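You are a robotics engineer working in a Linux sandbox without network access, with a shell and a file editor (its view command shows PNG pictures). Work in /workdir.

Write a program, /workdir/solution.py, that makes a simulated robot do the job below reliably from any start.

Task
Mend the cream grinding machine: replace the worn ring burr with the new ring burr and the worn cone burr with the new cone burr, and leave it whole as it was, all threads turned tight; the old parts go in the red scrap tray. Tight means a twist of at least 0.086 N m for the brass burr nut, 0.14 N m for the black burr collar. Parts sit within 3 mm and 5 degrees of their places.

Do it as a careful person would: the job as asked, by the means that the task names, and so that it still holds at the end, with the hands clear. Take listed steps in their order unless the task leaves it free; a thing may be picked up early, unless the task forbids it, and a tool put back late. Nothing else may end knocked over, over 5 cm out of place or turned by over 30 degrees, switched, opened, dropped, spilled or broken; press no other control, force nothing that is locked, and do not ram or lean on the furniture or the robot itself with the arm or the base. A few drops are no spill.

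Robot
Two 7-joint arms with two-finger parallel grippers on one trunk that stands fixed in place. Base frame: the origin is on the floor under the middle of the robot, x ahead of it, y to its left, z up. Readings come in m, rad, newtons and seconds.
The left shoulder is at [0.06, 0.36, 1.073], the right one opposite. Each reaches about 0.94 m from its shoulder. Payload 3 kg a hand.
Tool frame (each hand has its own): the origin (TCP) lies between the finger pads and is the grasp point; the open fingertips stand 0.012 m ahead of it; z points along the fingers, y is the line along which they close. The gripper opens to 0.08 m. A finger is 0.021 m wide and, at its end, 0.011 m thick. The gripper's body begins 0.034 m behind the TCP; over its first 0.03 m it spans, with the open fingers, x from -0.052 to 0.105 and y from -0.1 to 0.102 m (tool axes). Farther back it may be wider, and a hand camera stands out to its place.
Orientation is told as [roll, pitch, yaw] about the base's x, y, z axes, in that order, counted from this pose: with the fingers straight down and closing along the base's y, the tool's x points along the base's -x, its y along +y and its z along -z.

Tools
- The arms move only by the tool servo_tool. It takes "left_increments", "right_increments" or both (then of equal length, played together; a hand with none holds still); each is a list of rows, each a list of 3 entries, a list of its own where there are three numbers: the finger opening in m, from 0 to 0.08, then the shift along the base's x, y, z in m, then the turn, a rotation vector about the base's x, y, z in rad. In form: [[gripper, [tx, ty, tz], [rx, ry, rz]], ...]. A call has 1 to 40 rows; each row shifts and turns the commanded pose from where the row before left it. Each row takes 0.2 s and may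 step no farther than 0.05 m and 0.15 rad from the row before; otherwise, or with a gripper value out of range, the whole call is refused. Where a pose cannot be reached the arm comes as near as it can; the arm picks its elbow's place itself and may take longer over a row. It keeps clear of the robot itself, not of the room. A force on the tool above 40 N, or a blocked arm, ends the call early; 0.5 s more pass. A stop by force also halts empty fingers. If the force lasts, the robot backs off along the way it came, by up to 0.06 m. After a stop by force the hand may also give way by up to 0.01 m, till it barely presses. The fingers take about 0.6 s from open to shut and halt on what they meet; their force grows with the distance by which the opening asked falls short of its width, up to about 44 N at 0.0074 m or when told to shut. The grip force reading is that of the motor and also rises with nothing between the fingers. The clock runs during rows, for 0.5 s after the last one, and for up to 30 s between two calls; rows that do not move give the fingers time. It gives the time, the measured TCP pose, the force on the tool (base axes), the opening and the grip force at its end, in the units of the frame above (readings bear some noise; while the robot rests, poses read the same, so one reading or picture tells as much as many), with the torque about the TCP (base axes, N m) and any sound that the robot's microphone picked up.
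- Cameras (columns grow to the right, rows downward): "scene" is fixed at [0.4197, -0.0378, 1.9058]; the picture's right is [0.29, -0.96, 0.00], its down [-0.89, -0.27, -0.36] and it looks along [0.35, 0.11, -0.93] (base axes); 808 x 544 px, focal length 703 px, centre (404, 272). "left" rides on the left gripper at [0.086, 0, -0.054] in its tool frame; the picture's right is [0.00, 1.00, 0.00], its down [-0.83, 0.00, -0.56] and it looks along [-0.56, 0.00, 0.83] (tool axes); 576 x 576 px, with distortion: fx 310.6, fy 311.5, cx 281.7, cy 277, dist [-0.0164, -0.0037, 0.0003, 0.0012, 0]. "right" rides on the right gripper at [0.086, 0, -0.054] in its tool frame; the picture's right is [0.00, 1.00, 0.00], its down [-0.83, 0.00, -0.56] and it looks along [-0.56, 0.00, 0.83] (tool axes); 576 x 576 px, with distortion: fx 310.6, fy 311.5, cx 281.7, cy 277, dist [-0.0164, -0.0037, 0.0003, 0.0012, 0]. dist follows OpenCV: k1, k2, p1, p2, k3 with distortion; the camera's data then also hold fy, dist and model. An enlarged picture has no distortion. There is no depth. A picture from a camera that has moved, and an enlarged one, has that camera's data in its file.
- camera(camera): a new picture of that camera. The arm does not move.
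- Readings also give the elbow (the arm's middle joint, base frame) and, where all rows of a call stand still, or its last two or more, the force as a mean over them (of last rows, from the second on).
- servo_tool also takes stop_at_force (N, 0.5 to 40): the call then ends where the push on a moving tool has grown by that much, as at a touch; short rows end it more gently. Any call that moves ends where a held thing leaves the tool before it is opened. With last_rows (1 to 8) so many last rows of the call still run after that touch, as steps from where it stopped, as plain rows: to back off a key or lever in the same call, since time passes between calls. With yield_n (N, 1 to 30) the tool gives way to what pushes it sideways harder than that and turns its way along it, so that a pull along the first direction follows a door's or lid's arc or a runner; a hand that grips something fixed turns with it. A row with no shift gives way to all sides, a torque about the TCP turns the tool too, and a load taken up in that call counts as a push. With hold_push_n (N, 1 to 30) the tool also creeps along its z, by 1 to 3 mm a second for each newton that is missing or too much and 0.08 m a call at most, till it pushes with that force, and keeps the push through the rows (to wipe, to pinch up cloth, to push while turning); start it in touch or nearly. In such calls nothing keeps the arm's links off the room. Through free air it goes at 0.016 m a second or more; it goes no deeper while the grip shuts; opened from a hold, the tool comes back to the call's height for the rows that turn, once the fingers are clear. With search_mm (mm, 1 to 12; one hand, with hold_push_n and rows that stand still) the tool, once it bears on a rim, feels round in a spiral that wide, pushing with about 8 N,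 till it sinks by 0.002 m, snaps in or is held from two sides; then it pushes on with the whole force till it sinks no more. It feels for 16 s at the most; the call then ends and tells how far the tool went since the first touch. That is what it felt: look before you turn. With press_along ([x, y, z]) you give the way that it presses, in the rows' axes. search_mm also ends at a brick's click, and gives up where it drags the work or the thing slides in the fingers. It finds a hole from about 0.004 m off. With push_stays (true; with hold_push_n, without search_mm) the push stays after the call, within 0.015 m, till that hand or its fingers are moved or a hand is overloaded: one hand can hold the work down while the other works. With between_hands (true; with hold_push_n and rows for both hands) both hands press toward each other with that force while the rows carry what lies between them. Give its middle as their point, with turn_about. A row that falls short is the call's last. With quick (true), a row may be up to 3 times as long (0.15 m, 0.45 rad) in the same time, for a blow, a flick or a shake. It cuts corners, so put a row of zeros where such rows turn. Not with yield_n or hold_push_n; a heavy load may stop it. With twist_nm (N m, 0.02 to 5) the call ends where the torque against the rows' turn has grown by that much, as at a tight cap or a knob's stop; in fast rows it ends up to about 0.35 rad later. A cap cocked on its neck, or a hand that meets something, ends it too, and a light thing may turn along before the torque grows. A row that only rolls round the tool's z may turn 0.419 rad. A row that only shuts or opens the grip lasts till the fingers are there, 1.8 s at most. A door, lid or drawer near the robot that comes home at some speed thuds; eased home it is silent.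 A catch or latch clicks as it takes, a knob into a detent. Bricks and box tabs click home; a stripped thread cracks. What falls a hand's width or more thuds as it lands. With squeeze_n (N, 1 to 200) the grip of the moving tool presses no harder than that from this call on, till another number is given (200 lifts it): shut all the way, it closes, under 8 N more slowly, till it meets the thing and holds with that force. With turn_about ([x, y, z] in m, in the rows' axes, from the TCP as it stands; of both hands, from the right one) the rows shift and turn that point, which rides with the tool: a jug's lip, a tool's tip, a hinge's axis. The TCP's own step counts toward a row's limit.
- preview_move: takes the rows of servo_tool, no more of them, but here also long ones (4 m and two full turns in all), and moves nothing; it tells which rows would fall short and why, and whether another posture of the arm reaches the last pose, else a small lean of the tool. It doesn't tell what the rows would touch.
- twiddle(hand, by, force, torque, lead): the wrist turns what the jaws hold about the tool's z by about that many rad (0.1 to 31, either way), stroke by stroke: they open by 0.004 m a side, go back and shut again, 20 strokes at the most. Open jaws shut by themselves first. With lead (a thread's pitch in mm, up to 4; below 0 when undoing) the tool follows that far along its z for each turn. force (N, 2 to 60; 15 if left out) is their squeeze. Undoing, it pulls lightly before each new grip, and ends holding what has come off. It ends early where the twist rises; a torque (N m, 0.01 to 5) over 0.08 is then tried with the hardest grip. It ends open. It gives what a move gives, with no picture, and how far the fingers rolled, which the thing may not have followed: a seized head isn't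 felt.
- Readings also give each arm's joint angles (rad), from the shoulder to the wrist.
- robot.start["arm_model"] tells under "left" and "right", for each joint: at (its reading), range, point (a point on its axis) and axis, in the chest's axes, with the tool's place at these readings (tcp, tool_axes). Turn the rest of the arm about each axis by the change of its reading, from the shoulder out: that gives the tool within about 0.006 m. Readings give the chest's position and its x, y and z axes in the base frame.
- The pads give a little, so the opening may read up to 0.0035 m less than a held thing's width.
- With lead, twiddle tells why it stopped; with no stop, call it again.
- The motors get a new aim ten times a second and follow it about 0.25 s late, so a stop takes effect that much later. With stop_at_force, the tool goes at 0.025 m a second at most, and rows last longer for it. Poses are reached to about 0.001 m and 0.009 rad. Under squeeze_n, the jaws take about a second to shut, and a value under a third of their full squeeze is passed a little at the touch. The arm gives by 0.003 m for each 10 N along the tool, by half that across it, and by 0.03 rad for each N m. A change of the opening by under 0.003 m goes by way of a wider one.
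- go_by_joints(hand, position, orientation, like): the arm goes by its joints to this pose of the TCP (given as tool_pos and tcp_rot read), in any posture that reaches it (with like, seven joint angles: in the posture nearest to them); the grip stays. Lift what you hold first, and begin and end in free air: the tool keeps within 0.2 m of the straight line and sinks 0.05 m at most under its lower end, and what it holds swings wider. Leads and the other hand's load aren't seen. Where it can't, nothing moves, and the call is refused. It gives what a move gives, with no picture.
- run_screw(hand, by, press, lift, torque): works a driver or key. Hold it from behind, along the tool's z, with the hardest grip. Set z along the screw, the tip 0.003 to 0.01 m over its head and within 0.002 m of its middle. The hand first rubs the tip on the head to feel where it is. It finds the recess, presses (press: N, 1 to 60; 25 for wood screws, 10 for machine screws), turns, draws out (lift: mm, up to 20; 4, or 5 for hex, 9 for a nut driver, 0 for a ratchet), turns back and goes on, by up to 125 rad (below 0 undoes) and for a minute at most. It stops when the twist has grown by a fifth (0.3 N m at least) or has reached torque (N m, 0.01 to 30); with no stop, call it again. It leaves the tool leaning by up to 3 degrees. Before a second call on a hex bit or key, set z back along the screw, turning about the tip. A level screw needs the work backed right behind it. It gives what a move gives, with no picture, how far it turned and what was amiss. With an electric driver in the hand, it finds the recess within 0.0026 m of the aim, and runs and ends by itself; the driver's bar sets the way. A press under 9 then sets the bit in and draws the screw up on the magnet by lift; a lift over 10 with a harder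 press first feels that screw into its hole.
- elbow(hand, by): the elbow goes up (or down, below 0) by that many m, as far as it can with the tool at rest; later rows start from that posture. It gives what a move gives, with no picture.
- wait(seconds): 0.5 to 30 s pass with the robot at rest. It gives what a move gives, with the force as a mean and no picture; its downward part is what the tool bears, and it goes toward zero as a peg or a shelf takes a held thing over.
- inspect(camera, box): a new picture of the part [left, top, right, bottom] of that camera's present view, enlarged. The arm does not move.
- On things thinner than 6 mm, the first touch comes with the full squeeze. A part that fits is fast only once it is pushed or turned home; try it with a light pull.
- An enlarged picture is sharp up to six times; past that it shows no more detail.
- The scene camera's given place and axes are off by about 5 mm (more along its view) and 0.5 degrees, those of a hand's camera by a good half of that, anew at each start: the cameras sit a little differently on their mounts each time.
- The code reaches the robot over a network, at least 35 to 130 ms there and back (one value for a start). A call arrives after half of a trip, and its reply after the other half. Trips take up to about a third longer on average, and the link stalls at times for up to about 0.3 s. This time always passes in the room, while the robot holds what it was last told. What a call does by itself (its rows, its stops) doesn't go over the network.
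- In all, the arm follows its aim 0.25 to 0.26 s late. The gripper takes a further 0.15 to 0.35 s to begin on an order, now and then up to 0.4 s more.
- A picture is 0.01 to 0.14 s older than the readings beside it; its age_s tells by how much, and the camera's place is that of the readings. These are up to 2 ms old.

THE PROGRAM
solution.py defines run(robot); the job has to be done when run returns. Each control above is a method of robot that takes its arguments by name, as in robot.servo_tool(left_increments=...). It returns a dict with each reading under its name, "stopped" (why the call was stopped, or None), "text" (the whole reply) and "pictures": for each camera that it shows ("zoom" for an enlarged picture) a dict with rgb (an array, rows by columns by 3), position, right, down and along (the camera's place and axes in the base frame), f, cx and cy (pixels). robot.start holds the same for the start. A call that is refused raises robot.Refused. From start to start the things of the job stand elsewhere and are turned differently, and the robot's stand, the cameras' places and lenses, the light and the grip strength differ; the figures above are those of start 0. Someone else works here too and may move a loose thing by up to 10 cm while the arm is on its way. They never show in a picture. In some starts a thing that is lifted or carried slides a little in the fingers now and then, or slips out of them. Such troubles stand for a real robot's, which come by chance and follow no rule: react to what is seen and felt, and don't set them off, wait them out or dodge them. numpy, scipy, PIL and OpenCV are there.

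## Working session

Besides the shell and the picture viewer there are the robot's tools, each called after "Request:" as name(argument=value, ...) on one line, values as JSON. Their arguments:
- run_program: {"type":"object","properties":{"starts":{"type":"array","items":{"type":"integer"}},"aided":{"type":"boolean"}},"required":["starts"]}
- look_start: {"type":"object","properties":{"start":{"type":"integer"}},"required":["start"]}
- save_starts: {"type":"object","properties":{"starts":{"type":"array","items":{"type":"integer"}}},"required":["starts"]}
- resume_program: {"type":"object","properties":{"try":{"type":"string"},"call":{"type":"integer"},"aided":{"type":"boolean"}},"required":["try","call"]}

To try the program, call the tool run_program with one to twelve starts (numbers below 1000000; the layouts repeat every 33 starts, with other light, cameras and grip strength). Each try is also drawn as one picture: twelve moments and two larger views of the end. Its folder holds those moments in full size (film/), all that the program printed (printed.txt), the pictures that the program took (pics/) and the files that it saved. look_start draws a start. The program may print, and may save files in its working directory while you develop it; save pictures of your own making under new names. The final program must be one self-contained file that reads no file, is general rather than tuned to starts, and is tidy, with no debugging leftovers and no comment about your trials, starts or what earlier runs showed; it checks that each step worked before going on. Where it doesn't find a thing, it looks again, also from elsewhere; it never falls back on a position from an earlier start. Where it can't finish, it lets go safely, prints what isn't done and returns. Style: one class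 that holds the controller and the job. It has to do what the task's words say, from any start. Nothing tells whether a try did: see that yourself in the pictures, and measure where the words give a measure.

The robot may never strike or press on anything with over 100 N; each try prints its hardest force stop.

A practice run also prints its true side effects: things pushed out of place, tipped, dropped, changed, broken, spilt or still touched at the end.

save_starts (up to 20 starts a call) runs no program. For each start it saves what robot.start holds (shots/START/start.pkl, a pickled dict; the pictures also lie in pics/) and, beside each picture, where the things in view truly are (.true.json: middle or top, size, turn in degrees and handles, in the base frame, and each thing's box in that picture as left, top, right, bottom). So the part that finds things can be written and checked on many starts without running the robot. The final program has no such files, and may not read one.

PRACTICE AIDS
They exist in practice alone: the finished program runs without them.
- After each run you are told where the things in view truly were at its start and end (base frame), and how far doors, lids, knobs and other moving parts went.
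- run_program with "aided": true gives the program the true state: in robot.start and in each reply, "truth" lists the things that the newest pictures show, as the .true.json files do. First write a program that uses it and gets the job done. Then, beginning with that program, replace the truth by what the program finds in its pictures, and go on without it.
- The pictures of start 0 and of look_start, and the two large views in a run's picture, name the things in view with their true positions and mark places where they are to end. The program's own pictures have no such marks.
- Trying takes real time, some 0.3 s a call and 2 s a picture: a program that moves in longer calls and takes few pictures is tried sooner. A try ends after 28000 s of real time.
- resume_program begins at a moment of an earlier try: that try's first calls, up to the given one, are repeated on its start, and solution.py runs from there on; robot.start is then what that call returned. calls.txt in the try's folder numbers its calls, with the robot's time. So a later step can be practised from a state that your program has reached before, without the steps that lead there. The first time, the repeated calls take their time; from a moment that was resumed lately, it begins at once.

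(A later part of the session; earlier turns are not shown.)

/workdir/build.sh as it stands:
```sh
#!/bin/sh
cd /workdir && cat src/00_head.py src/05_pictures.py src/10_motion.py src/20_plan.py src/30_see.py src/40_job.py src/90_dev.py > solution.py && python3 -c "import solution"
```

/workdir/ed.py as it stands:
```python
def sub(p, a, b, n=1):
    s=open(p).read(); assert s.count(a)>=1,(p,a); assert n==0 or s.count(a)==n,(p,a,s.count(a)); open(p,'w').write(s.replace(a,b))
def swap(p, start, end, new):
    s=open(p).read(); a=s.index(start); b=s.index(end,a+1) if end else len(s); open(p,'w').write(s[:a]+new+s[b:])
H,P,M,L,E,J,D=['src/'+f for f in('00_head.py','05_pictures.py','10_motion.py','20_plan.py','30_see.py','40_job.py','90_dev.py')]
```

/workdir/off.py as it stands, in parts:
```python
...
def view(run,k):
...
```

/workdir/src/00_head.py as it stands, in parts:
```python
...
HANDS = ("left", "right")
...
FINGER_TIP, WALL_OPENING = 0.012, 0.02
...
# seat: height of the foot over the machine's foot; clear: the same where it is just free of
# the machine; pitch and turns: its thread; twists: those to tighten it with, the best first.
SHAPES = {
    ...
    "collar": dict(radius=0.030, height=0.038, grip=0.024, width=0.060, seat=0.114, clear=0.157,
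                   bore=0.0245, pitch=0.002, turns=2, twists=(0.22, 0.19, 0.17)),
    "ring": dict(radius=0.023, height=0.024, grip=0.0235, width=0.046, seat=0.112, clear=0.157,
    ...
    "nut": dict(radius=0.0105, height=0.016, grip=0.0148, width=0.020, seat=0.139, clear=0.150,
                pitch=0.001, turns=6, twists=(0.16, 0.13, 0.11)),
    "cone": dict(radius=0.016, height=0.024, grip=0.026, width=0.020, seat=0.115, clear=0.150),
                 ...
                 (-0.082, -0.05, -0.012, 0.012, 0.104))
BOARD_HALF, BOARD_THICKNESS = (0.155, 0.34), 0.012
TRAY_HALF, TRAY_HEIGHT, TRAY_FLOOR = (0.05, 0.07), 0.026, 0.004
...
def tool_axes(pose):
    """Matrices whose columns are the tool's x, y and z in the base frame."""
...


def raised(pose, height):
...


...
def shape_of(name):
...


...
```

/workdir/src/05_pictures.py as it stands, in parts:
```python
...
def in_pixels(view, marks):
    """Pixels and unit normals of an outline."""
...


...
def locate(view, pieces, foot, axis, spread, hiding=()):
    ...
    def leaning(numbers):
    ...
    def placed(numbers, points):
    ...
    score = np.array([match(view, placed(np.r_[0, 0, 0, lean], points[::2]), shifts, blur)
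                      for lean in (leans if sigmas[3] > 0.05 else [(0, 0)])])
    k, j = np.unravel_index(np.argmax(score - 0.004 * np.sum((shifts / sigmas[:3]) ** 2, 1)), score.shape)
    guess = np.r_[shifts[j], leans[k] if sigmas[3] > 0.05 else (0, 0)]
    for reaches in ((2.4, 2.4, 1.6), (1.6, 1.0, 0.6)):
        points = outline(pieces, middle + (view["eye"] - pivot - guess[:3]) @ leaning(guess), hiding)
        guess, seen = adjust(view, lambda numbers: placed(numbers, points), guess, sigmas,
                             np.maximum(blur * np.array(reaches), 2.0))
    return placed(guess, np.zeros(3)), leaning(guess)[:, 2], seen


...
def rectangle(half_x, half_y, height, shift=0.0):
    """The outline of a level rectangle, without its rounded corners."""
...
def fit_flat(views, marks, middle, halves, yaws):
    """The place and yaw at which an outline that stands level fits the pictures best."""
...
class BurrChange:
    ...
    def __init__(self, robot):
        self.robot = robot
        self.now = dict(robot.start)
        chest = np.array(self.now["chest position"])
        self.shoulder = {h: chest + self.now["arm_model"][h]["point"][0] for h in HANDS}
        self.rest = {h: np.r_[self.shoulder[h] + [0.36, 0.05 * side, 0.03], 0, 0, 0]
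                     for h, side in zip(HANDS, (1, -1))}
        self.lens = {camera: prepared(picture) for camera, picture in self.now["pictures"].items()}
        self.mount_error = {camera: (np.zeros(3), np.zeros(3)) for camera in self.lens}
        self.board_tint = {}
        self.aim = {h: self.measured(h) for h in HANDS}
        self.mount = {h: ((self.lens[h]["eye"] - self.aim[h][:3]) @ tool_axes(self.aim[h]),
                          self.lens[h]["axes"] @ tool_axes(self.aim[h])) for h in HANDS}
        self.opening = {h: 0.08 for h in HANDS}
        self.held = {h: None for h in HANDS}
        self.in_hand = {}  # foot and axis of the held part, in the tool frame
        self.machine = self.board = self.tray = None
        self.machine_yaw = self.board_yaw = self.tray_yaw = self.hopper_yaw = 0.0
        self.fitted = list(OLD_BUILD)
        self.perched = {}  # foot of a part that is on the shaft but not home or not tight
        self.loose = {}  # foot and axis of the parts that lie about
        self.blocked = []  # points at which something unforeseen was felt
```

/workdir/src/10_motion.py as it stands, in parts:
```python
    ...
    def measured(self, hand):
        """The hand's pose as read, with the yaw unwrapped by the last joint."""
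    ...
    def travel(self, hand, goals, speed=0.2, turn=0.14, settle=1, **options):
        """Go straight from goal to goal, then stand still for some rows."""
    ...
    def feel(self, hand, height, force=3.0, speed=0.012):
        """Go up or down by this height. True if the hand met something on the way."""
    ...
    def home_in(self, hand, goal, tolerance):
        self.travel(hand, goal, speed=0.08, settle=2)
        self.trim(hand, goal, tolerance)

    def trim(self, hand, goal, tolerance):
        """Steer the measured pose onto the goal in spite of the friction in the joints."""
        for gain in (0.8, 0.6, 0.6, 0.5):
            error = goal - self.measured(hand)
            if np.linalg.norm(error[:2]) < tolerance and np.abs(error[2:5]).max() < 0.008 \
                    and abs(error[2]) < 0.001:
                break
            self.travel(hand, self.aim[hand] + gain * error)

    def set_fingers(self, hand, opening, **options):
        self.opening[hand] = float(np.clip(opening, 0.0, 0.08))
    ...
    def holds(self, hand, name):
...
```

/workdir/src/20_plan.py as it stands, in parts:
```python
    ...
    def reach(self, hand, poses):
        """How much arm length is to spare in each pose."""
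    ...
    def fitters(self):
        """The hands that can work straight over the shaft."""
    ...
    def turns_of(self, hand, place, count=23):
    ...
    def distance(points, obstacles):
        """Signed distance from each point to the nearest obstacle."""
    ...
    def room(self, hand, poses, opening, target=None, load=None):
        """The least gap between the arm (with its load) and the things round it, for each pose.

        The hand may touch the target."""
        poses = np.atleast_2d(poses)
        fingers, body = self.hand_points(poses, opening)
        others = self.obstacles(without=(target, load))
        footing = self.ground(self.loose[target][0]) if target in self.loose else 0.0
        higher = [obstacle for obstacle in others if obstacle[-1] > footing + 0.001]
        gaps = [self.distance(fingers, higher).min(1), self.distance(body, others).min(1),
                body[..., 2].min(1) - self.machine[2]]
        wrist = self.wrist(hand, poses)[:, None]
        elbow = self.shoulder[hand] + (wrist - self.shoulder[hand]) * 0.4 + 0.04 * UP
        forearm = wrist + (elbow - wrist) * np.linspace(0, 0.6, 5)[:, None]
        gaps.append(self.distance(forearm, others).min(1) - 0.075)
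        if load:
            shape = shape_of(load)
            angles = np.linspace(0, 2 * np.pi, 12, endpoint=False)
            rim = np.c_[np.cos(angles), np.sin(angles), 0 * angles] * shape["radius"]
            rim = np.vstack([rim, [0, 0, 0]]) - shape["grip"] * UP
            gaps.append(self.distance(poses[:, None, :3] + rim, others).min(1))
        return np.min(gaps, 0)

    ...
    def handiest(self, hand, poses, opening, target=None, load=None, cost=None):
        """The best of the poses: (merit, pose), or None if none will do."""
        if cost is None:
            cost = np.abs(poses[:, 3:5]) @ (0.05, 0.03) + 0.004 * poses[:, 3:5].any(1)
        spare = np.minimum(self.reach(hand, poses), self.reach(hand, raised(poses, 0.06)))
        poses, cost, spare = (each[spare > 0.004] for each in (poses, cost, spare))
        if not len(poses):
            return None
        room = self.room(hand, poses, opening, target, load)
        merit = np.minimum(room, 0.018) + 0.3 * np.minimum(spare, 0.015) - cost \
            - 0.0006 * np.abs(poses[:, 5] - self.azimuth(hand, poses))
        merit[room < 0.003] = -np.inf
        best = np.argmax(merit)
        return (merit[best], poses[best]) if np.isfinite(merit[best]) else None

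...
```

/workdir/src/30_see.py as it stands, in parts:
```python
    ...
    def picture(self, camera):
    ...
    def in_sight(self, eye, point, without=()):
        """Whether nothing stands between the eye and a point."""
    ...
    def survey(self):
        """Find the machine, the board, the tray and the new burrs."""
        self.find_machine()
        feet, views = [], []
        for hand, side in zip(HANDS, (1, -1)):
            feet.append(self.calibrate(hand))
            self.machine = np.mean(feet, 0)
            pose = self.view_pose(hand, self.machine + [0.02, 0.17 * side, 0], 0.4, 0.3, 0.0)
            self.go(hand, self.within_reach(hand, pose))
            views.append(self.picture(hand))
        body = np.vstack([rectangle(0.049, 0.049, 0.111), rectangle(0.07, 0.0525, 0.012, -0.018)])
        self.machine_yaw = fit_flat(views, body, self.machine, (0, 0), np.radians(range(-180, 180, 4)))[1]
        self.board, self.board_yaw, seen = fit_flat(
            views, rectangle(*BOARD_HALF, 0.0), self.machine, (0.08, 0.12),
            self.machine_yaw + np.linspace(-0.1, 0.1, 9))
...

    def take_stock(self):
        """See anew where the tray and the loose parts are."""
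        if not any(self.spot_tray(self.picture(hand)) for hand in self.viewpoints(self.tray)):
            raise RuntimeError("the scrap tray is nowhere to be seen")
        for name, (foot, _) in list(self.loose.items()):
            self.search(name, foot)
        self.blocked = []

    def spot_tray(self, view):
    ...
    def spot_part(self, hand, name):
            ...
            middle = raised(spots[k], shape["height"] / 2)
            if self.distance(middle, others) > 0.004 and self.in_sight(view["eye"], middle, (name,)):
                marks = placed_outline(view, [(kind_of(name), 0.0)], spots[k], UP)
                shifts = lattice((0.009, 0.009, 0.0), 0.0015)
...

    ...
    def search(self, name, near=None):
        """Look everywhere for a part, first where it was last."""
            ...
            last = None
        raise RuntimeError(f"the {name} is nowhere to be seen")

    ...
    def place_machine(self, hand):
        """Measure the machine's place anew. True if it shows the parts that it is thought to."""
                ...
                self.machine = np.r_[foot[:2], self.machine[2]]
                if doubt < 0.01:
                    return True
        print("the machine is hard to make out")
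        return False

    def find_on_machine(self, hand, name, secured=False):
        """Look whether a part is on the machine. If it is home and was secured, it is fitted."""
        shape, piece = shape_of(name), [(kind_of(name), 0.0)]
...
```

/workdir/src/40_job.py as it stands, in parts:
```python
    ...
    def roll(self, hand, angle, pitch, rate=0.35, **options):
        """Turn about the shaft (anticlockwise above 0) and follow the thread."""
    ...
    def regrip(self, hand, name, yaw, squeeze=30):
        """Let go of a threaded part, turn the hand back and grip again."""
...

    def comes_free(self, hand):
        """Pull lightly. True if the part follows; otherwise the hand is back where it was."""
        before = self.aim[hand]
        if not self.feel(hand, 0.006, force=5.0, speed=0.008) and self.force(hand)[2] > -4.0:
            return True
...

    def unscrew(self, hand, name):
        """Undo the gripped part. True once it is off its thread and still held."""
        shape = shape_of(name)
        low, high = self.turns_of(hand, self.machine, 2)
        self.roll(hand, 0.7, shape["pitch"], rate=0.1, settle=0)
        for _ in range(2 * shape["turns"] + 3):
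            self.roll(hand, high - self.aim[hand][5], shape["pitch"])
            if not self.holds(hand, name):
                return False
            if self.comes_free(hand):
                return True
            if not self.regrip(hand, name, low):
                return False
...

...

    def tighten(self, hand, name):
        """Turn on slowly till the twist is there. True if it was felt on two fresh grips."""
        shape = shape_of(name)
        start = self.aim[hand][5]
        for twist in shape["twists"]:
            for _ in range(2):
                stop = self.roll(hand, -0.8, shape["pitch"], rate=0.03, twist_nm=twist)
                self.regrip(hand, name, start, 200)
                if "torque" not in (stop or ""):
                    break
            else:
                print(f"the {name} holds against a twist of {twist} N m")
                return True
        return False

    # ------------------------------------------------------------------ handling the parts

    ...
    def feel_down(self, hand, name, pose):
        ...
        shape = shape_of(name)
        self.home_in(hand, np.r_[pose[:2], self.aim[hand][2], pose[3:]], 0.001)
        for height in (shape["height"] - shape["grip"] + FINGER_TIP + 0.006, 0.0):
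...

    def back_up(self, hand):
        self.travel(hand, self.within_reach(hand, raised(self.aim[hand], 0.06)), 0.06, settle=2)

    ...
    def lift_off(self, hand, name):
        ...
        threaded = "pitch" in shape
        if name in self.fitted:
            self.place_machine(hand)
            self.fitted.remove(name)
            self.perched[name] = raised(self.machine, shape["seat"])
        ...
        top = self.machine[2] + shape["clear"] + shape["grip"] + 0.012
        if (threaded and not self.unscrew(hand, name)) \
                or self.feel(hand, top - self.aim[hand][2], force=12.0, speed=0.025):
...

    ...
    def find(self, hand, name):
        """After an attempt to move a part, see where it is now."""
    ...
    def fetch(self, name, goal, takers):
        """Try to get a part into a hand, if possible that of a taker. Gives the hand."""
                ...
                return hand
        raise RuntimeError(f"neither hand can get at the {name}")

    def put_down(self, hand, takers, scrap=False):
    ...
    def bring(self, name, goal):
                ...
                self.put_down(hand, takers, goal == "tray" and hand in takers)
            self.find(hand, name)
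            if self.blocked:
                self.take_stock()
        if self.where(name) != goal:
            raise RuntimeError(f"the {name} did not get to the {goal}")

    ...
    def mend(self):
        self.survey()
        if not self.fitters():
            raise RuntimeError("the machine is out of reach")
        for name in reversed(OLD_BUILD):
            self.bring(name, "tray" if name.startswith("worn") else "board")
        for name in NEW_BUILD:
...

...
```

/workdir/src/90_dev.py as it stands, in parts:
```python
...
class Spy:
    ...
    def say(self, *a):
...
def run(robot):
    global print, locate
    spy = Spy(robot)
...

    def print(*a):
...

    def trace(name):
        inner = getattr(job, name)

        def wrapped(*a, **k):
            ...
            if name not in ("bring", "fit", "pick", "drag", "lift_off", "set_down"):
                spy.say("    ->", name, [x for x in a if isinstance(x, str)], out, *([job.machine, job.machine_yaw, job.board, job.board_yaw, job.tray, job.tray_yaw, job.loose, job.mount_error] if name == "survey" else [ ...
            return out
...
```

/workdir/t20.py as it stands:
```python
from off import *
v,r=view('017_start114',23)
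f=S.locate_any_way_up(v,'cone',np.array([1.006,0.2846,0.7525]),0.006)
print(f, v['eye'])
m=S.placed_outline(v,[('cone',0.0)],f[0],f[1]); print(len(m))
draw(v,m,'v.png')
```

```bash
cd /workdir && python3 - <<'E'
from ed import *
# degenerate outlines
sub(P,'''    return placed(guess, np.zeros(3)), leaning(guess)[:, 2], seen
''','''    if abs(np.mean(in_pixels(view, placed(guess, points))[1] ** 2)) > 0.62:
        seen = 0.0  # from here the outline is little more than a line, which any edge would fit
    return placed(guess, np.zeros(3)), leaning(guess)[:, 2], seen
''')
sub(P,'''        self.blocked = []  # points at which something unforeseen was felt
''','''        self.blocked = []  # points at which something unforeseen was felt
        self.failed_poses = {h: [] for h in HANDS}
        self.dead_ends = []  # places at which a part seemed to be, but no hand can get at it
''')
sub(M,'''                break
            self.travel(hand, self.aim[hand] + gain * error)
''','''                break
            if self.travel(hand, self.aim[hand] + gain * error):
                return False
        return True
''')
sub(M,'''        """Steer the measured pose onto the goal in spite of the friction in the joints."""''',
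'''        """Steer the measured pose onto the goal against the joints' friction. False if stopped."""''')
sub(M,'''        self.travel(hand, goal, speed=0.08, settle=2)
        self.trim(hand, goal, tolerance)
''','''        return not self.travel(hand, goal, speed=0.08, settle=2) and self.trim(hand, goal, tolerance)
''')
sub(L,'''        forearm = wrist + (elbow - wrist) * np.linspace(0, 0.6, 5)[:, None]
        gaps.append(self.distance(forearm, others).min(1) - 0.075)
''','''        hinge = np.cross(elbow - wrist, tool_axes(poses)[:, None, :, 2])
        hinge /= np.linalg.norm(hinge, axis=-1, keepdims=True)
        forearm = np.hstack([wrist + (elbow - wrist) * np.linspace(0, 0.6, 5)[:, None] + hinge * side
                             for side in (-0.07, 0.0, 0.07)])
        gaps.append(self.distance(forearm, others).min(1) - 0.06)
''')
sub(L,'''        spare = np.minimum(self.reach(hand, poses), self.reach(hand, raised(poses, 0.06)))
''','''        for failed in self.failed_poses[hand]:
            cost = cost + 0.02 * (np.linalg.norm((poses - failed) / np.repeat([0.012, 0.4], 3), axis=1) < 1)
        spare = np.minimum(self.reach(hand, poses), self.reach(hand, raised(poses, 0.06)))
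''')
sub(E,'''        body = np.vstack([rectangle(0.049, 0.049, 0.111), rectangle(0.07, 0.0525, 0.012, -0.018)])
''','''        if not self.fitters():
            raise RuntimeError("the machine is out of reach")
        body = np.vstack([rectangle(*HOUSING_TOP), rectangle(0.07, 0.0525, 0.012, -0.018)])
''')
sub(H,'''BOARD_HALF, BOARD''','''HOUSING_TOP = (0.049, 0.049, 0.111)
BOARD_HALF, BOARD''')
sub(J,'''        if not self.fitters():
            raise RuntimeError("the machine is out of reach")
''','')
sub(E,'''        """See anew where the tray and the loose parts are."""
''','''        """See anew where the machine, the tray and the loose parts are."""
        self.place_machine(self.fitters()[-1])
''')
sub(E,'''            self.search(name, foot)
        self.blocked = []
''','''            self.search(name, foot)
''')
sub(E,'''            if self.distance(middle, others) > 0.004 and self.in_sight(view["eye"], middle, (name,)):
''','''            if self.distance(middle, others) > 0.004 and self.in_sight(view["eye"], middle, (name,)) \\
                    and all(np.linalg.norm(middle - place) > 0.04 for place in self.dead_ends):
''')
sub(E,'''        raise RuntimeError(f"the {name} is nowhere to be seen")''','''        raise RuntimeError(f"the {name} is nowhere to be seen within reach")''')
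sub(E,'''                if doubt < 0.01:
                    return True
''','''                if doubt < 0.01:
                    _, yaw, seen = fit_flat([self.picture(hand)], rectangle(*HOUSING_TOP), self.machine,
                                            (0, 0), self.machine_yaw + np.linspace(-0.75, 0.75, 31))
                    if seen > 0.25 and abs(yaw - self.machine_yaw) > 0.04:
                        self.machine_yaw = yaw
                    return True
''')
sub(J,'''    def comes_free(self, hand):''','''    def comes_free(self, hand, pull=5.0):''')
sub(J,"self.feel(hand, 0.006, force=5.0, speed=0.008)","self.feel(hand, 0.006, force=pull, speed=0.008)")
sub(J,'''    def unscrew(self, hand, name):
        """Undo the gripped part. True once it is off its thread and still held."""
        shape = shape_of(name)
        low, high = self.turns_of(hand, self.machine, 2)
        self.roll(hand, 0.7, shape["pitch"], rate=0.1, settle=0)
        for _ in range(2 * shape["turns"] + 3):
            self.roll(hand, high - self.aim[hand][5], shape["pitch"])
            if not self.holds(hand, name):
                return False
            if self.comes_free(hand):
                return True
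''','''    def unscrew(self, hand, name, tight):
        """Undo the gripped part. True once it is off its thread and still held."""
        shape = shape_of(name)
        low, high = self.turns_of(hand, self.machine, 2)
        if not tight and self.comes_free(hand, 9.0):
            return True
        self.roll(hand, 0.7 if tight else 0.3, shape["pitch"], rate=0.1, settle=0)
        for _ in range(2 * shape["turns"] + 3):
            jammed = self.roll(hand, high - self.aim[hand][5], shape["pitch"], twist_nm=0.3)
            if not self.holds(hand, name):
                return False
            if self.comes_free(hand, 9.0 if jammed else 5.0):
                return True
''')
swap(J,'''    def tighten(self''','''    # ------------------------------------------------------------------ handling''','''    def tighten(self, hand, name):
        """Turn on slowly, as far as the pads allow. True if fresh grips meet the least twist at once."""
        shape = shape_of(name)
        start = self.aim[hand][5]
        wanted, least = shape["twists"]
        for twist, angle in ((wanted, 0.8), (least, 0.25)) * 2:
            stop = self.roll(hand, -angle, shape["pitch"], rate=0.03, twist_nm=twist)
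            self.regrip(hand, name, start, 200)
            if twist == least and "torque" not in (stop or ""):
                return False
        print(f"the {name} holds against a twist of {least} N m or more")
        return True

''')
sub(H,"twists=(0.22, 0.19, 0.17)","twists=(0.22, 0.17)")
sub(H,"twists=(0.16, 0.13, 0.11)","twists=(0.16, 0.11)")
sub(H,"twists: those to tighten it with, the best first.","twists: that to tighten it with, and that to check it with.")
swap(J,'''        self.home_in(hand, np.r_[pose[:2], self.aim[hand][2], pose[3:]], 0.001)''','''    def back_up''','''        free = self.home_in(hand, np.r_[pose[:2], self.aim[hand][2], pose[3:]], 0.001)
        for height in (shape["height"] - shape["grip"] + FINGER_TIP + 0.006, 0.0):
            free = free and not self.feel(hand, pose[2] + height - self.measured(hand)[2], 4.0, 0.025) \\
                and self.trim(hand, raised(pose, height), 0.0008)
        if not free:
            self.failed_poses[hand].append(pose)
            self.blocked.append(raised(self.aim[hand][:3], -FINGER_TIP))
        return free

''')
sub(J,'''        if name in self.fitted:
            self.place_machine(hand)
''','''        tight = name in self.fitted
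        if tight:
            self.place_machine(hand)
''')
sub(J,"not self.unscrew(hand, name))","not self.unscrew(hand, name, tight))")
sub(J,'''        raise RuntimeError(f"neither hand can get at the {name}")
''','''        print(f"neither hand can get at the {name} where it seems to be")
        self.dead_ends.append(self.loose.pop(name)[0])
        self.search(name)
        return self.fetch(name, goal, takers)
''')
sub(J,'''            self.find(hand, name)
            if self.blocked:
                self.take_stock()
''','''            surprised, self.blocked = bool(self.blocked), []
            self.find(hand, name)
            if surprised:
                self.take_stock()
''')
sub(D,'''"survey" else []))''','''"survey" else [round(job.machine_yaw, 3)] if name == "place_machine" else []))''')
E
sh build.sh && python3 t20.py && python3 plantest.py 2 6 15 21 27 32 1 12 2>&1 | cut -c1-330
```

```text
(array([1.0016, 0.2865, 0.7443]), array([ 0.7581, -0.0891,  0.6461]), 0.0) [0.6247 0.2066 1.1183]
87
2 [0.763 0.06 ] ['left'] 5.4s [('stage', [-0.08, -0.16, -1.4]), ('worn ring', [0.0, -0.036, 0.0, -0.15, 1.191]), ('stage', [-0.08, -0.14, -1.39]), ('worn cone', [-0.009, 0.027, 0.0, -0.15, 0.053])] 
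      [('new cone', {'l': (0.022, [0.0, 0.0]), 'r': (0.004, [0.0, -0.4])}), ('new ring', {'l': (0.002, [0.0, -0.4])})]
6 [ 0.763 -0.04 ] ['right'] 6.8s [('worn ring', [0.0, -0.036, 0.0, -0.15, 1.067]), ('worn cone', [-0.018, 0.027, 0.0, 0.0, -0.068])] 
      [('new cone', {'l': (0.004, [0.0, -0.4])}), ('over', [-0.05, 0.12], {'r': (0.017, [0.0, 0.0])}), ('new ring', {'l': (0.022, [0.0, 0.0]), 'r': (-0.005, [0.0, 0.6])})]
15 [0.713 0.01 ] ['left', 'right'] 15.5s [('worn ring', [0.0, -0.036, 0.0, 0.0, -1.538]), ('worn cone', [0.0, 0.027, 0.0, 0.0, 1.462])] 
      [('new cone', {'r': (-0.007, [0.0, -0.5])}), ('new ring', {'l': (0.022, [0.0, 0.0]), 'r': (0.022, [0.0, 0.0])})]
21 [0.713 0.01 ] ['left', 'right'] 7.8s [('worn ring', [0.0, -0.036, 0.0, 0.0, -1.539]), ('worn cone', [0.0, 0.027, 0.0, 0.0, 1.462])] 
      [('new cone', {'l': (0.013, [0.0, 0.0]), 'r': (0.012, [0.0, 0.0])}), ('new ring', {})]
27 [0.713 0.01 ] ['left', 'right'] 8.3s [('worn ring', [0.0, -0.036, 0.0, 0.0, -1.538]), ('worn cone', [0.0, 0.027, 0.0, 0.0, 1.462])] 
      [('new cone', {'l': (0.005, [0.0, -0.2]), 'r': (0.004, [0.0, -0.4])}), ('new ring', {'l': (0.022, [0.0, 0.0]), 'r': (0.009, [0.0, -0.3])})]
32 [ 0.763 -0.04 ] ['right'] 8.5s [('worn ring', [0.0, -0.036, 0.0, -0.15, 1.067]), ('worn cone', [-0.018, 0.027, 0.0, 0.0, -0.068])] 
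      [('new cone', {'l': (-0.0, [0.0, -0.2])}), ('over', [-0.05, 0.12], {'r': (0.017, [0.0, 0.0])}), ('new ring', {'l': (0.022, [0.0, 0.0])}), ('over', [-0.09, 0.16], {'r': (0.022, [0.0, 0.0])})]
1 [0.713 0.01 ] ['left', 'right'] 9.0s [('worn ring', [0.0, -0.036, 0.0, 0.0, -1.538]), ('worn cone', [0.0, 0.027, 0.0, 0.0, 1.462])] 
      [('new cone', {'l': (0.021, [0.0, 0.7]), 'r': (0.021, [0.0, 0.7])}), ('new ring', {'l': (0.022, [0.0, 0.0])})]
12 [0.713 0.06 ] ['left', 'right'] 8.2s [('worn ring', [0.0, 0.036, 0.0, 0.0, 1.536]), ('worn cone', [0.0, -0.027, 0.0, 0.0, 1.457])] 
      [('new cone', {'l': (0.022, [0.0, 0.0]), 'r': (0.002, [0.0, 0.5])}), ('new ring', {'l': (0.021, [0.0, 0.5]), 'r': (0.021, [0.0, 0.5])})]
```

```bash
cd /workdir && python3 - <<'E'
from ed import *
sub(J,'''        self.search(name)
        return self.fetch(name, goal, takers)
''','''        return takers[0]
''')
sub(D,'''    def trace(name):''','''    flat = fit_flat

    def fit_flat(*a):
        found = flat(*a)
        spy.say("      fit_flat", found[0], np.round(found[1:], 3))
        return found

    def trace(name):''')
sub(D,"global print, locate","global print, locate, fit_flat")
E
sh build.sh
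```

```text
(no output)
```

Request:
run_program(starts=[186,219,164,180,171,168,172,173,174,176,178,179], aided=true)

```text
start 186: the program ran to its end; ended at 870 s after 525 calls; force stops 0; side effects: none; picture: runs/021_start186/film.png
truly, at the start (base frame, m): new cone burr middle [0.587, 0.06, 0.764], turned -82.0 degrees; new ring burr middle [0.819, 0.008, 0.764], turned -33.0 degrees; bean hopper middle [0.713, 0.01, 0.923], turned -90.0 degrees; black burr collar middle [0.713, 0.01, 0.885], turned -90.0 degrees; walnut hopper lid middle [0.713, 0.01, 0.955], turned -90.0 degrees; scrap top [0.808, -0.235, 0.756], turned -90.0 degrees
truly, at the end (base frame, m): new cone burr middle [0.712, 0.01, 0.879], turned -78.0 degrees; new ring burr middle [0.712, 0.009, 0.876], turned -87.0 degrees; bean hopper middle [0.713, 0.01, 0.923], turned -89.0 degrees; brass burr nut middle [0.713, 0.01, 0.899], turned -175.0 degrees; black burr collar middle [0.713, 0.01, 0.885], turned 46.0 degrees; walnut hopper lid middle [0.713, 0.01, 0.955], turned -89.0 degrees; worn ring burr middle [0.808, -0.273, 0.768], turned 152.0 degrees; worn cone burr middle [0.809, -0.211, 0.768], turned -37.0 degrees; scrap top [0.808, -0.235, 0.756], turned -90.0 degrees
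the nut holds against a twist of 0.11 N m or more
the collar holds against a twist of 0.17 N m or more
the machine is mended

start 219: the program ran to its end; ended at 520 s after 313 calls; force stops 0; side effects: none; picture: runs/021_start219/film.png
truly, at the start (base frame, m): new cone burr middle [0.587, 0.06, 0.764], turned -82.0 degrees; new ring burr middle [0.819, 0.008, 0.764], turned -33.0 degrees; bean hopper middle [0.713, 0.01, 0.923], turned -90.0 degrees; black burr collar middle [0.713, 0.01, 0.885], turned -90.0 degrees; walnut hopper lid middle [0.713, 0.01, 0.955], turned -90.0 degrees; scrap top [0.808, -0.235, 0.756], turned -90.0 degrees
truly, at the end (base frame, m): new cone burr middle [0.713, 0.01, 0.879], turned -78.0 degrees; new ring burr middle [0.819, 0.008, 0.764], turned -33.0 degrees; bean hopper middle [0.63, -0.165, 0.781], turned -18.0 degrees; brass burr nut middle [0.765, -0.131, 0.76], turned 172.0 degrees; black burr collar middle [0.625, 0.178, 0.771], turned -58.0 degrees; walnut hopper lid middle [0.64, -0.134, 0.781], turned -18.0 degrees; worn ring burr middle [0.807, -0.2, 0.768], turned -35.0 degrees; worn cone burr middle [0.806, -0.262, 0.768], turned 152.0 degrees; scrap top [0.808, -0.235, 0.756], turned -90.0 degrees
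the hopper slipped out of the right hand
the nut slipped out of the right hand
neither hand can get at the nut where it seems to be
stopped: the nut is nowhere to be seen within reach
not done: the nut to the machine, the new ring to the machine, the collar to the machine, the hopper to the machine

start 164: the program ran to its end; ended at 853 s after 526 calls; force stops 0; side effects: none; picture: runs/021_start164/film.png
truly, at the start (base frame, m): new cone burr middle [0.806, 0.061, 0.764], turned 150.0 degrees; new ring burr middle [0.799, 0.177, 0.764], turned -113.0 degrees; bean hopper middle [0.763, -0.04, 0.923], turned -90.0 degrees; black burr collar middle [0.763, -0.04, 0.885], turned -90.0 degrees; walnut hopper lid middle [0.763, -0.04, 0.955], turned -90.0 degrees; scrap top [0.858, -0.285, 0.756], turned -90.0 degrees; cream grinding machine middle [0.745, -0.04, 0.826], turned -90.0 degrees
truly, at the end (base frame, m): new cone burr middle [0.764, -0.04, 0.879], turned -72.0 degrees; new ring burr middle [0.763, -0.04, 0.876], turned -164.0 degrees; bean hopper middle [0.763, -0.04, 0.923], turned -91.0 degrees; black burr collar middle [0.764, -0.04, 0.885], turned 82.0 degrees; walnut hopper lid middle [0.763, -0.04, 0.955], turned -91.0 degrees; worn ring burr middle [0.859, -0.323, 0.768], turned -54.0 degrees; worn cone burr middle [0.842, -0.257, 0.768], turned -119.0 degrees; scrap top [0.858, -0.285, 0.756], turned -90.0 degrees
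the nut holds against a twist of 0.11 N m or more
the collar holds against a twist of 0.17 N m or more
the machine is mended

start 180: the program ran to its end; ended at 173 s after 97 calls; force stops 0; side effects: none; picture: runs/021_start180/film.png
truly, at the start (base frame, m): new cone burr middle [0.688, -0.08, 0.764], turned -74.0 degrees; new ring burr middle [0.647, 0.165, 0.764], turned -131.0 degrees; bean hopper middle [0.713, 0.01, 0.923], turned -90.0 degrees; black burr collar middle [0.713, 0.01, 0.885], turned -90.0 degrees; walnut hopper lid middle [0.713, 0.01, 0.955], turned -90.0 degrees; scrap top [0.808, -0.235, 0.756], turned -90.0 degrees
truly, at the end (base frame, m): new cone burr middle [0.688, -0.08, 0.764], turned -74.0 degrees; new ring burr middle [0.647, 0.165, 0.764], turned -131.0 degrees; bean hopper middle [0.626, -0.12, 0.783], turned -24.0 degrees; brass burr nut middle [0.713, 0.01, 0.899], turned -90.0 degrees; black burr collar middle [0.713, 0.01, 0.885], turned -90.0 degrees; walnut hopper lid middle [0.626, -0.12, 0.815], turned -24.0 degrees; scrap top [0.808, -0.235, 0.756], turned -90.0 degrees
something is in the way of the hopper
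something is in the way of the hopper
something is in the way of the hopper
something is in the way of the hopper
stopped: there is no room to set the hopper down
not done: the worn ring to the tray, the worn cone to the tray, the new cone to the machine, the new ring to the machine, the hopper to the machine

start 171: the program ran to its end; ended at 876 s after 506 calls; force stops 0; side effects: none; picture: runs/021_start171/film.png
truly, at the start (base frame, m): new cone burr middle [0.833, 0.067, 0.764], turned 75.0 degrees; new ring burr middle [0.732, 0.213, 0.764], turned -129.0 degrees; bean hopper middle [0.763, -0.04, 0.923], turned -90.0 degrees; black burr collar middle [0.763, -0.04, 0.885], turned -90.0 degrees; walnut hopper lid middle [0.763, -0.04, 0.955], turned -90.0 degrees; scrap top [0.858, -0.285, 0.756], turned -90.0 degrees
truly, at the end (base frame, m): new cone burr middle [0.763, -0.04, 0.879], turned -146.0 degrees; new ring burr middle [0.763, -0.04, 0.876], turned 152.0 degrees; bean hopper middle [0.763, -0.04, 0.923], turned -90.0 degrees; black burr collar middle [0.763, -0.04, 0.885], turned 113.0 degrees; walnut hopper lid middle [0.763, -0.04, 0.955], turned -90.0 degrees; worn ring burr middle [0.856, -0.322, 0.768], turned -25.0 degrees; worn cone burr middle [0.838, -0.26, 0.768], turned -119.0 degrees; scrap top [0.858, -0.285, 0.756], turned -90.0 degrees
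the nut holds against a twist of 0.11 N m or more
the collar holds against a twist of 0.17 N m or more
the machine is mended

start 168: the program ran to its end; ended at 816 s after 474 calls; force stops 0; side effects: none; picture: runs/021_start168/film.png
truly, at the start (base frame, m): new cone burr middle [0.75, 0.104, 0.764], turned 14.0 degrees; new ring burr middle [0.692, 0.204, 0.764], turned -130.0 degrees; bean hopper middle [0.763, -0.04, 0.923], turned -90.0 degrees; black burr collar middle [0.763, -0.04, 0.885], turned -90.0 degrees; walnut hopper lid middle [0.763, -0.04, 0.955], turned -90.0 degrees; scrap top [0.858, -0.285, 0.756], turned -90.0 degrees
truly, at the end (base frame, m): new cone burr middle [0.763, -0.041, 0.879], turned 16.0 degrees; new ring burr middle [0.763, -0.041, 0.876], turned 179.0 degrees; bean hopper middle [0.763, -0.04, 0.923], turned -89.0 degrees; black burr collar middle [0.763, -0.04, 0.885], turned 114.0 degrees; walnut hopper lid middle [0.763, -0.04, 0.955], turned -89.0 degrees; worn ring burr middle [0.849, -0.302, 0.768], turned -121.0 degrees; worn cone burr middle [0.852, -0.248, 0.768], turned 159.0 degrees; scrap top [0.858, -0.285, 0.756], turned -90.0 degrees
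the nut holds against a twist of 0.11 N m or more
the collar holds against a twist of 0.17 N m or more
the machine is mended

start 172: the program ran to its end; ended at 873 s after 531 calls; force stops 0; side effects: none; picture: runs/021_start172/film.png
truly, at the start (base frame, m): new cone burr middle [0.7, 0.257, 0.764], turned -103.0 degrees; new ring burr middle [0.836, 0.172, 0.764], turned -38.0 degrees; bean hopper middle [0.713, 0.01, 0.923], turned -90.0 degrees; black burr collar middle [0.713, 0.01, 0.885], turned -90.0 degrees; walnut hopper lid middle [0.713, 0.01, 0.955], turned -90.0 degrees; scrap top [0.808, -0.235, 0.756], turned -90.0 degrees
truly, at the end (base frame, m): bean hopper middle [0.713, 0.009, 0.923], turned -91.0 degrees; black burr collar middle [0.713, 0.01, 0.885], turned 77.0 degrees; walnut hopper lid middle [0.713, 0.009, 0.955], turned -91.0 degrees; worn ring burr middle [0.806, -0.271, 0.768], turned 159.0 degrees; worn cone burr middle [0.805, -0.209, 0.768], turned -36.0 degrees; scrap top [0.808, -0.235, 0.756], turned -90.0 degrees
the nut holds against a twist of 0.11 N m or more
the collar holds against a twist of 0.17 N m or more
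neither hand can get at the worn cone where it seems to be
the machine is mended

start 173: the program ran to its end; ended at 787 s after 468 calls; force stops 0; side effects: none; picture: runs/021_start173/film.png
truly, at the start (base frame, m): new cone burr middle [0.606, 0.157, 0.764], turned -78.0 degrees; new ring burr middle [0.662, 0.211, 0.764], turned -3.0 degrees; bean hopper middle [0.713, 0.01, 0.923], turned -90.0 degrees; black burr collar middle [0.713, 0.01, 0.885], turned -90.0 degrees; walnut hopper lid middle [0.713, 0.01, 0.955], turned -90.0 degrees; scrap top [0.808, -0.235, 0.756], turned -90.0 degrees; cream grinding machine middle [0.695, 0.009, 0.826], turned -90.0 degrees
truly, at the end (base frame, m): new cone burr middle [0.713, 0.01, 0.879], turned -85.0 degrees; new ring burr middle [0.713, 0.01, 0.876], turned -15.0 degrees; bean hopper middle [0.714, 0.01, 0.923], turned -91.0 degrees; brass burr nut middle [0.713, 0.01, 0.899], turned -160.0 degrees; black burr collar middle [0.713, 0.01, 0.885], turned 114.0 degrees; walnut hopper lid middle [0.714, 0.01, 0.955], turned -91.0 degrees; worn ring burr middle [0.811, -0.273, 0.768], turned 152.0 degrees; worn cone burr middle [0.827, -0.209, 0.768], turned -121.0 degrees; scrap top [0.808, -0.235, 0.756], turned -90.0 degrees
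the nut holds against a twist of 0.11 N m or more
the collar holds against a twist of 0.17 N m or more
the machine is mended

start 174: the program ran to its end; ended at 785 s after 476 calls; force stops 0; side effects: none; picture: runs/021_start174/film.png
truly, at the start (base frame, m): new cone burr middle [0.672, 0.129, 0.764], turned 152.0 degrees; new ring burr middle [0.737, 0.156, 0.764], turned 111.0 degrees; bean hopper middle [0.763, -0.04, 0.923], turned -90.0 degrees; black burr collar middle [0.763, -0.04, 0.885], turned -90.0 degrees; walnut hopper lid middle [0.763, -0.04, 0.955], turned -90.0 degrees; scrap top [0.858, -0.285, 0.756], turned -90.0 degrees
truly, at the end (base frame, m): new cone burr middle [0.763, -0.04, 0.879], turned 148.0 degrees; new ring burr middle [0.763, -0.04, 0.876], turned 63.0 degrees; bean hopper middle [0.763, -0.04, 0.923], turned -90.0 degrees; black burr collar middle [0.763, -0.04, 0.885], turned 113.0 degrees; walnut hopper lid middle [0.763, -0.04, 0.955], turned -90.0 degrees; worn ring burr middle [0.856, -0.321, 0.768], turned -26.0 degrees; worn cone burr middle [0.838, -0.258, 0.768], turned -119.0 degrees; scrap top [0.858, -0.285, 0.756], turned -90.0 degrees
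the nut holds against a twist of 0.11 N m or more
the collar holds against a twist of 0.17 N m or more
the machine is mended

start 176: the program ran to its end; ended at 783 s after 466 calls; force stops 0; side effects: none; picture: runs/021_start176/film.png
truly, at the start (base frame, m): new cone burr middle [0.596, 0.075, 0.764], turned 108.0 degrees; new ring burr middle [0.688, 0.149, 0.764], turned 8.0 degrees; bean hopper middle [0.713, -0.09, 0.923], turned -90.0 degrees; black burr collar middle [0.713, -0.09, 0.885], turned -90.0 degrees; walnut hopper lid middle [0.713, -0.09, 0.955], turned -90.0 degrees; scrap top [0.808, -0.335, 0.756], turned -90.0 degrees
truly, at the end (base frame, m): new cone burr middle [0.714, -0.09, 0.879], turned 105.0 degrees; new ring burr middle [0.714, -0.09, 0.876], turned -5.0 degrees; bean hopper middle [0.713, -0.09, 0.923], turned -94.0 degrees; brass burr nut middle [0.713, -0.09, 0.899], turned 107.0 degrees; black burr collar middle [0.713, -0.09, 0.885], turned -22.0 degrees; walnut hopper lid middle [0.713, -0.09, 0.955], turned -94.0 degrees; worn ring burr middle [0.808, -0.318, 0.768], turned -148.0 degrees; worn cone burr middle [0.806, -0.371, 0.768], turned -27.0 degrees; scrap top [0.808, -0.335, 0.756], turned -90.0 degrees
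the nut holds against a twist of 0.11 N m or more
the collar holds against a twist of 0.17 N m or more
the machine is mended

start 178: the program ran to its end; ended at 795 s after 487 calls; force stops 0; side effects: none; picture: runs/021_start178/film.png
truly, at the start (base frame, m): new cone burr middle [0.631, 0.047, 0.764], turned -83.0 degrees; new ring burr middle [0.752, 0.195, 0.764], turned -18.0 degrees; bean hopper middle [0.763, -0.04, 0.923], turned -90.0 degrees; black burr collar middle [0.763, -0.04, 0.885], turned -90.0 degrees; walnut hopper lid middle [0.763, -0.04, 0.955], turned -90.0 degrees; scrap top [0.858, -0.285, 0.756], turned -90.0 degrees
truly, at the end (base frame, m): new cone burr middle [0.763, -0.041, 0.879], turned -40.0 degrees; new ring burr middle [0.763, -0.04, 0.876], turned -84.0 degrees; bean hopper middle [0.762, -0.04, 0.923], turned -91.0 degrees; black burr collar middle [0.763, -0.04, 0.885], turned 107.0 degrees; walnut hopper lid middle [0.762, -0.04, 0.955], turned -91.0 degrees; worn ring burr middle [0.856, -0.32, 0.768], turned 153.0 degrees; worn cone burr middle [0.84, -0.258, 0.768], turned -119.0 degrees; scrap top [0.858, -0.285, 0.756], turned -90.0 degrees
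the nut holds against a twist of 0.11 N m or more
the collar holds against a twist of 0.17 N m or more
the machine is mended

start 179: the program ran to its end; ended at 872 s after 524 calls; force stops 0; side effects: none; picture: runs/021_start179/film.png
truly, at the start (base frame, m): new cone burr middle [0.629, 0.177, 0.764], turned -151.0 degrees; new ring burr middle [0.844, 0.131, 0.764], turned 36.0 degrees; bean hopper middle [0.713, 0.01, 0.923], turned -90.0 degrees; black burr collar middle [0.713, 0.01, 0.885], turned -90.0 degrees; walnut hopper lid middle [0.713, 0.01, 0.955], turned -90.0 degrees; scrap top [0.808, -0.235, 0.756], turned -90.0 degrees; red scrap tray middle [0.808, -0.235, 0.765], turned -90.0 degrees; cream grinding machine middle [0.695, 0.009, 0.826], turned -90.0 degrees
truly, at the end (base frame, m): new cone burr middle [0.713, 0.009, 0.879], turned -159.0 degrees; new ring burr middle [0.713, 0.01, 0.876], turned 13.0 degrees; bean hopper middle [0.713, 0.01, 0.923], turned -87.0 degrees; brass burr nut middle [0.713, 0.01, 0.899], turned -161.0 degrees; black burr collar middle [0.713, 0.01, 0.885], turned 114.0 degrees; walnut hopper lid middle [0.713, 0.01, 0.955], turned -87.0 degrees; worn ring burr middle [0.809, -0.198, 0.768], turned -36.0 degrees; worn cone burr middle [0.788, -0.262, 0.768], turned -124.0 degrees; scrap top [0.808, -0.235, 0.756], turned -90.0 degrees
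the nut holds against a twist of 0.11 N m or more
the collar holds against a twist of 0.17 N m or more
the machine is mended
```

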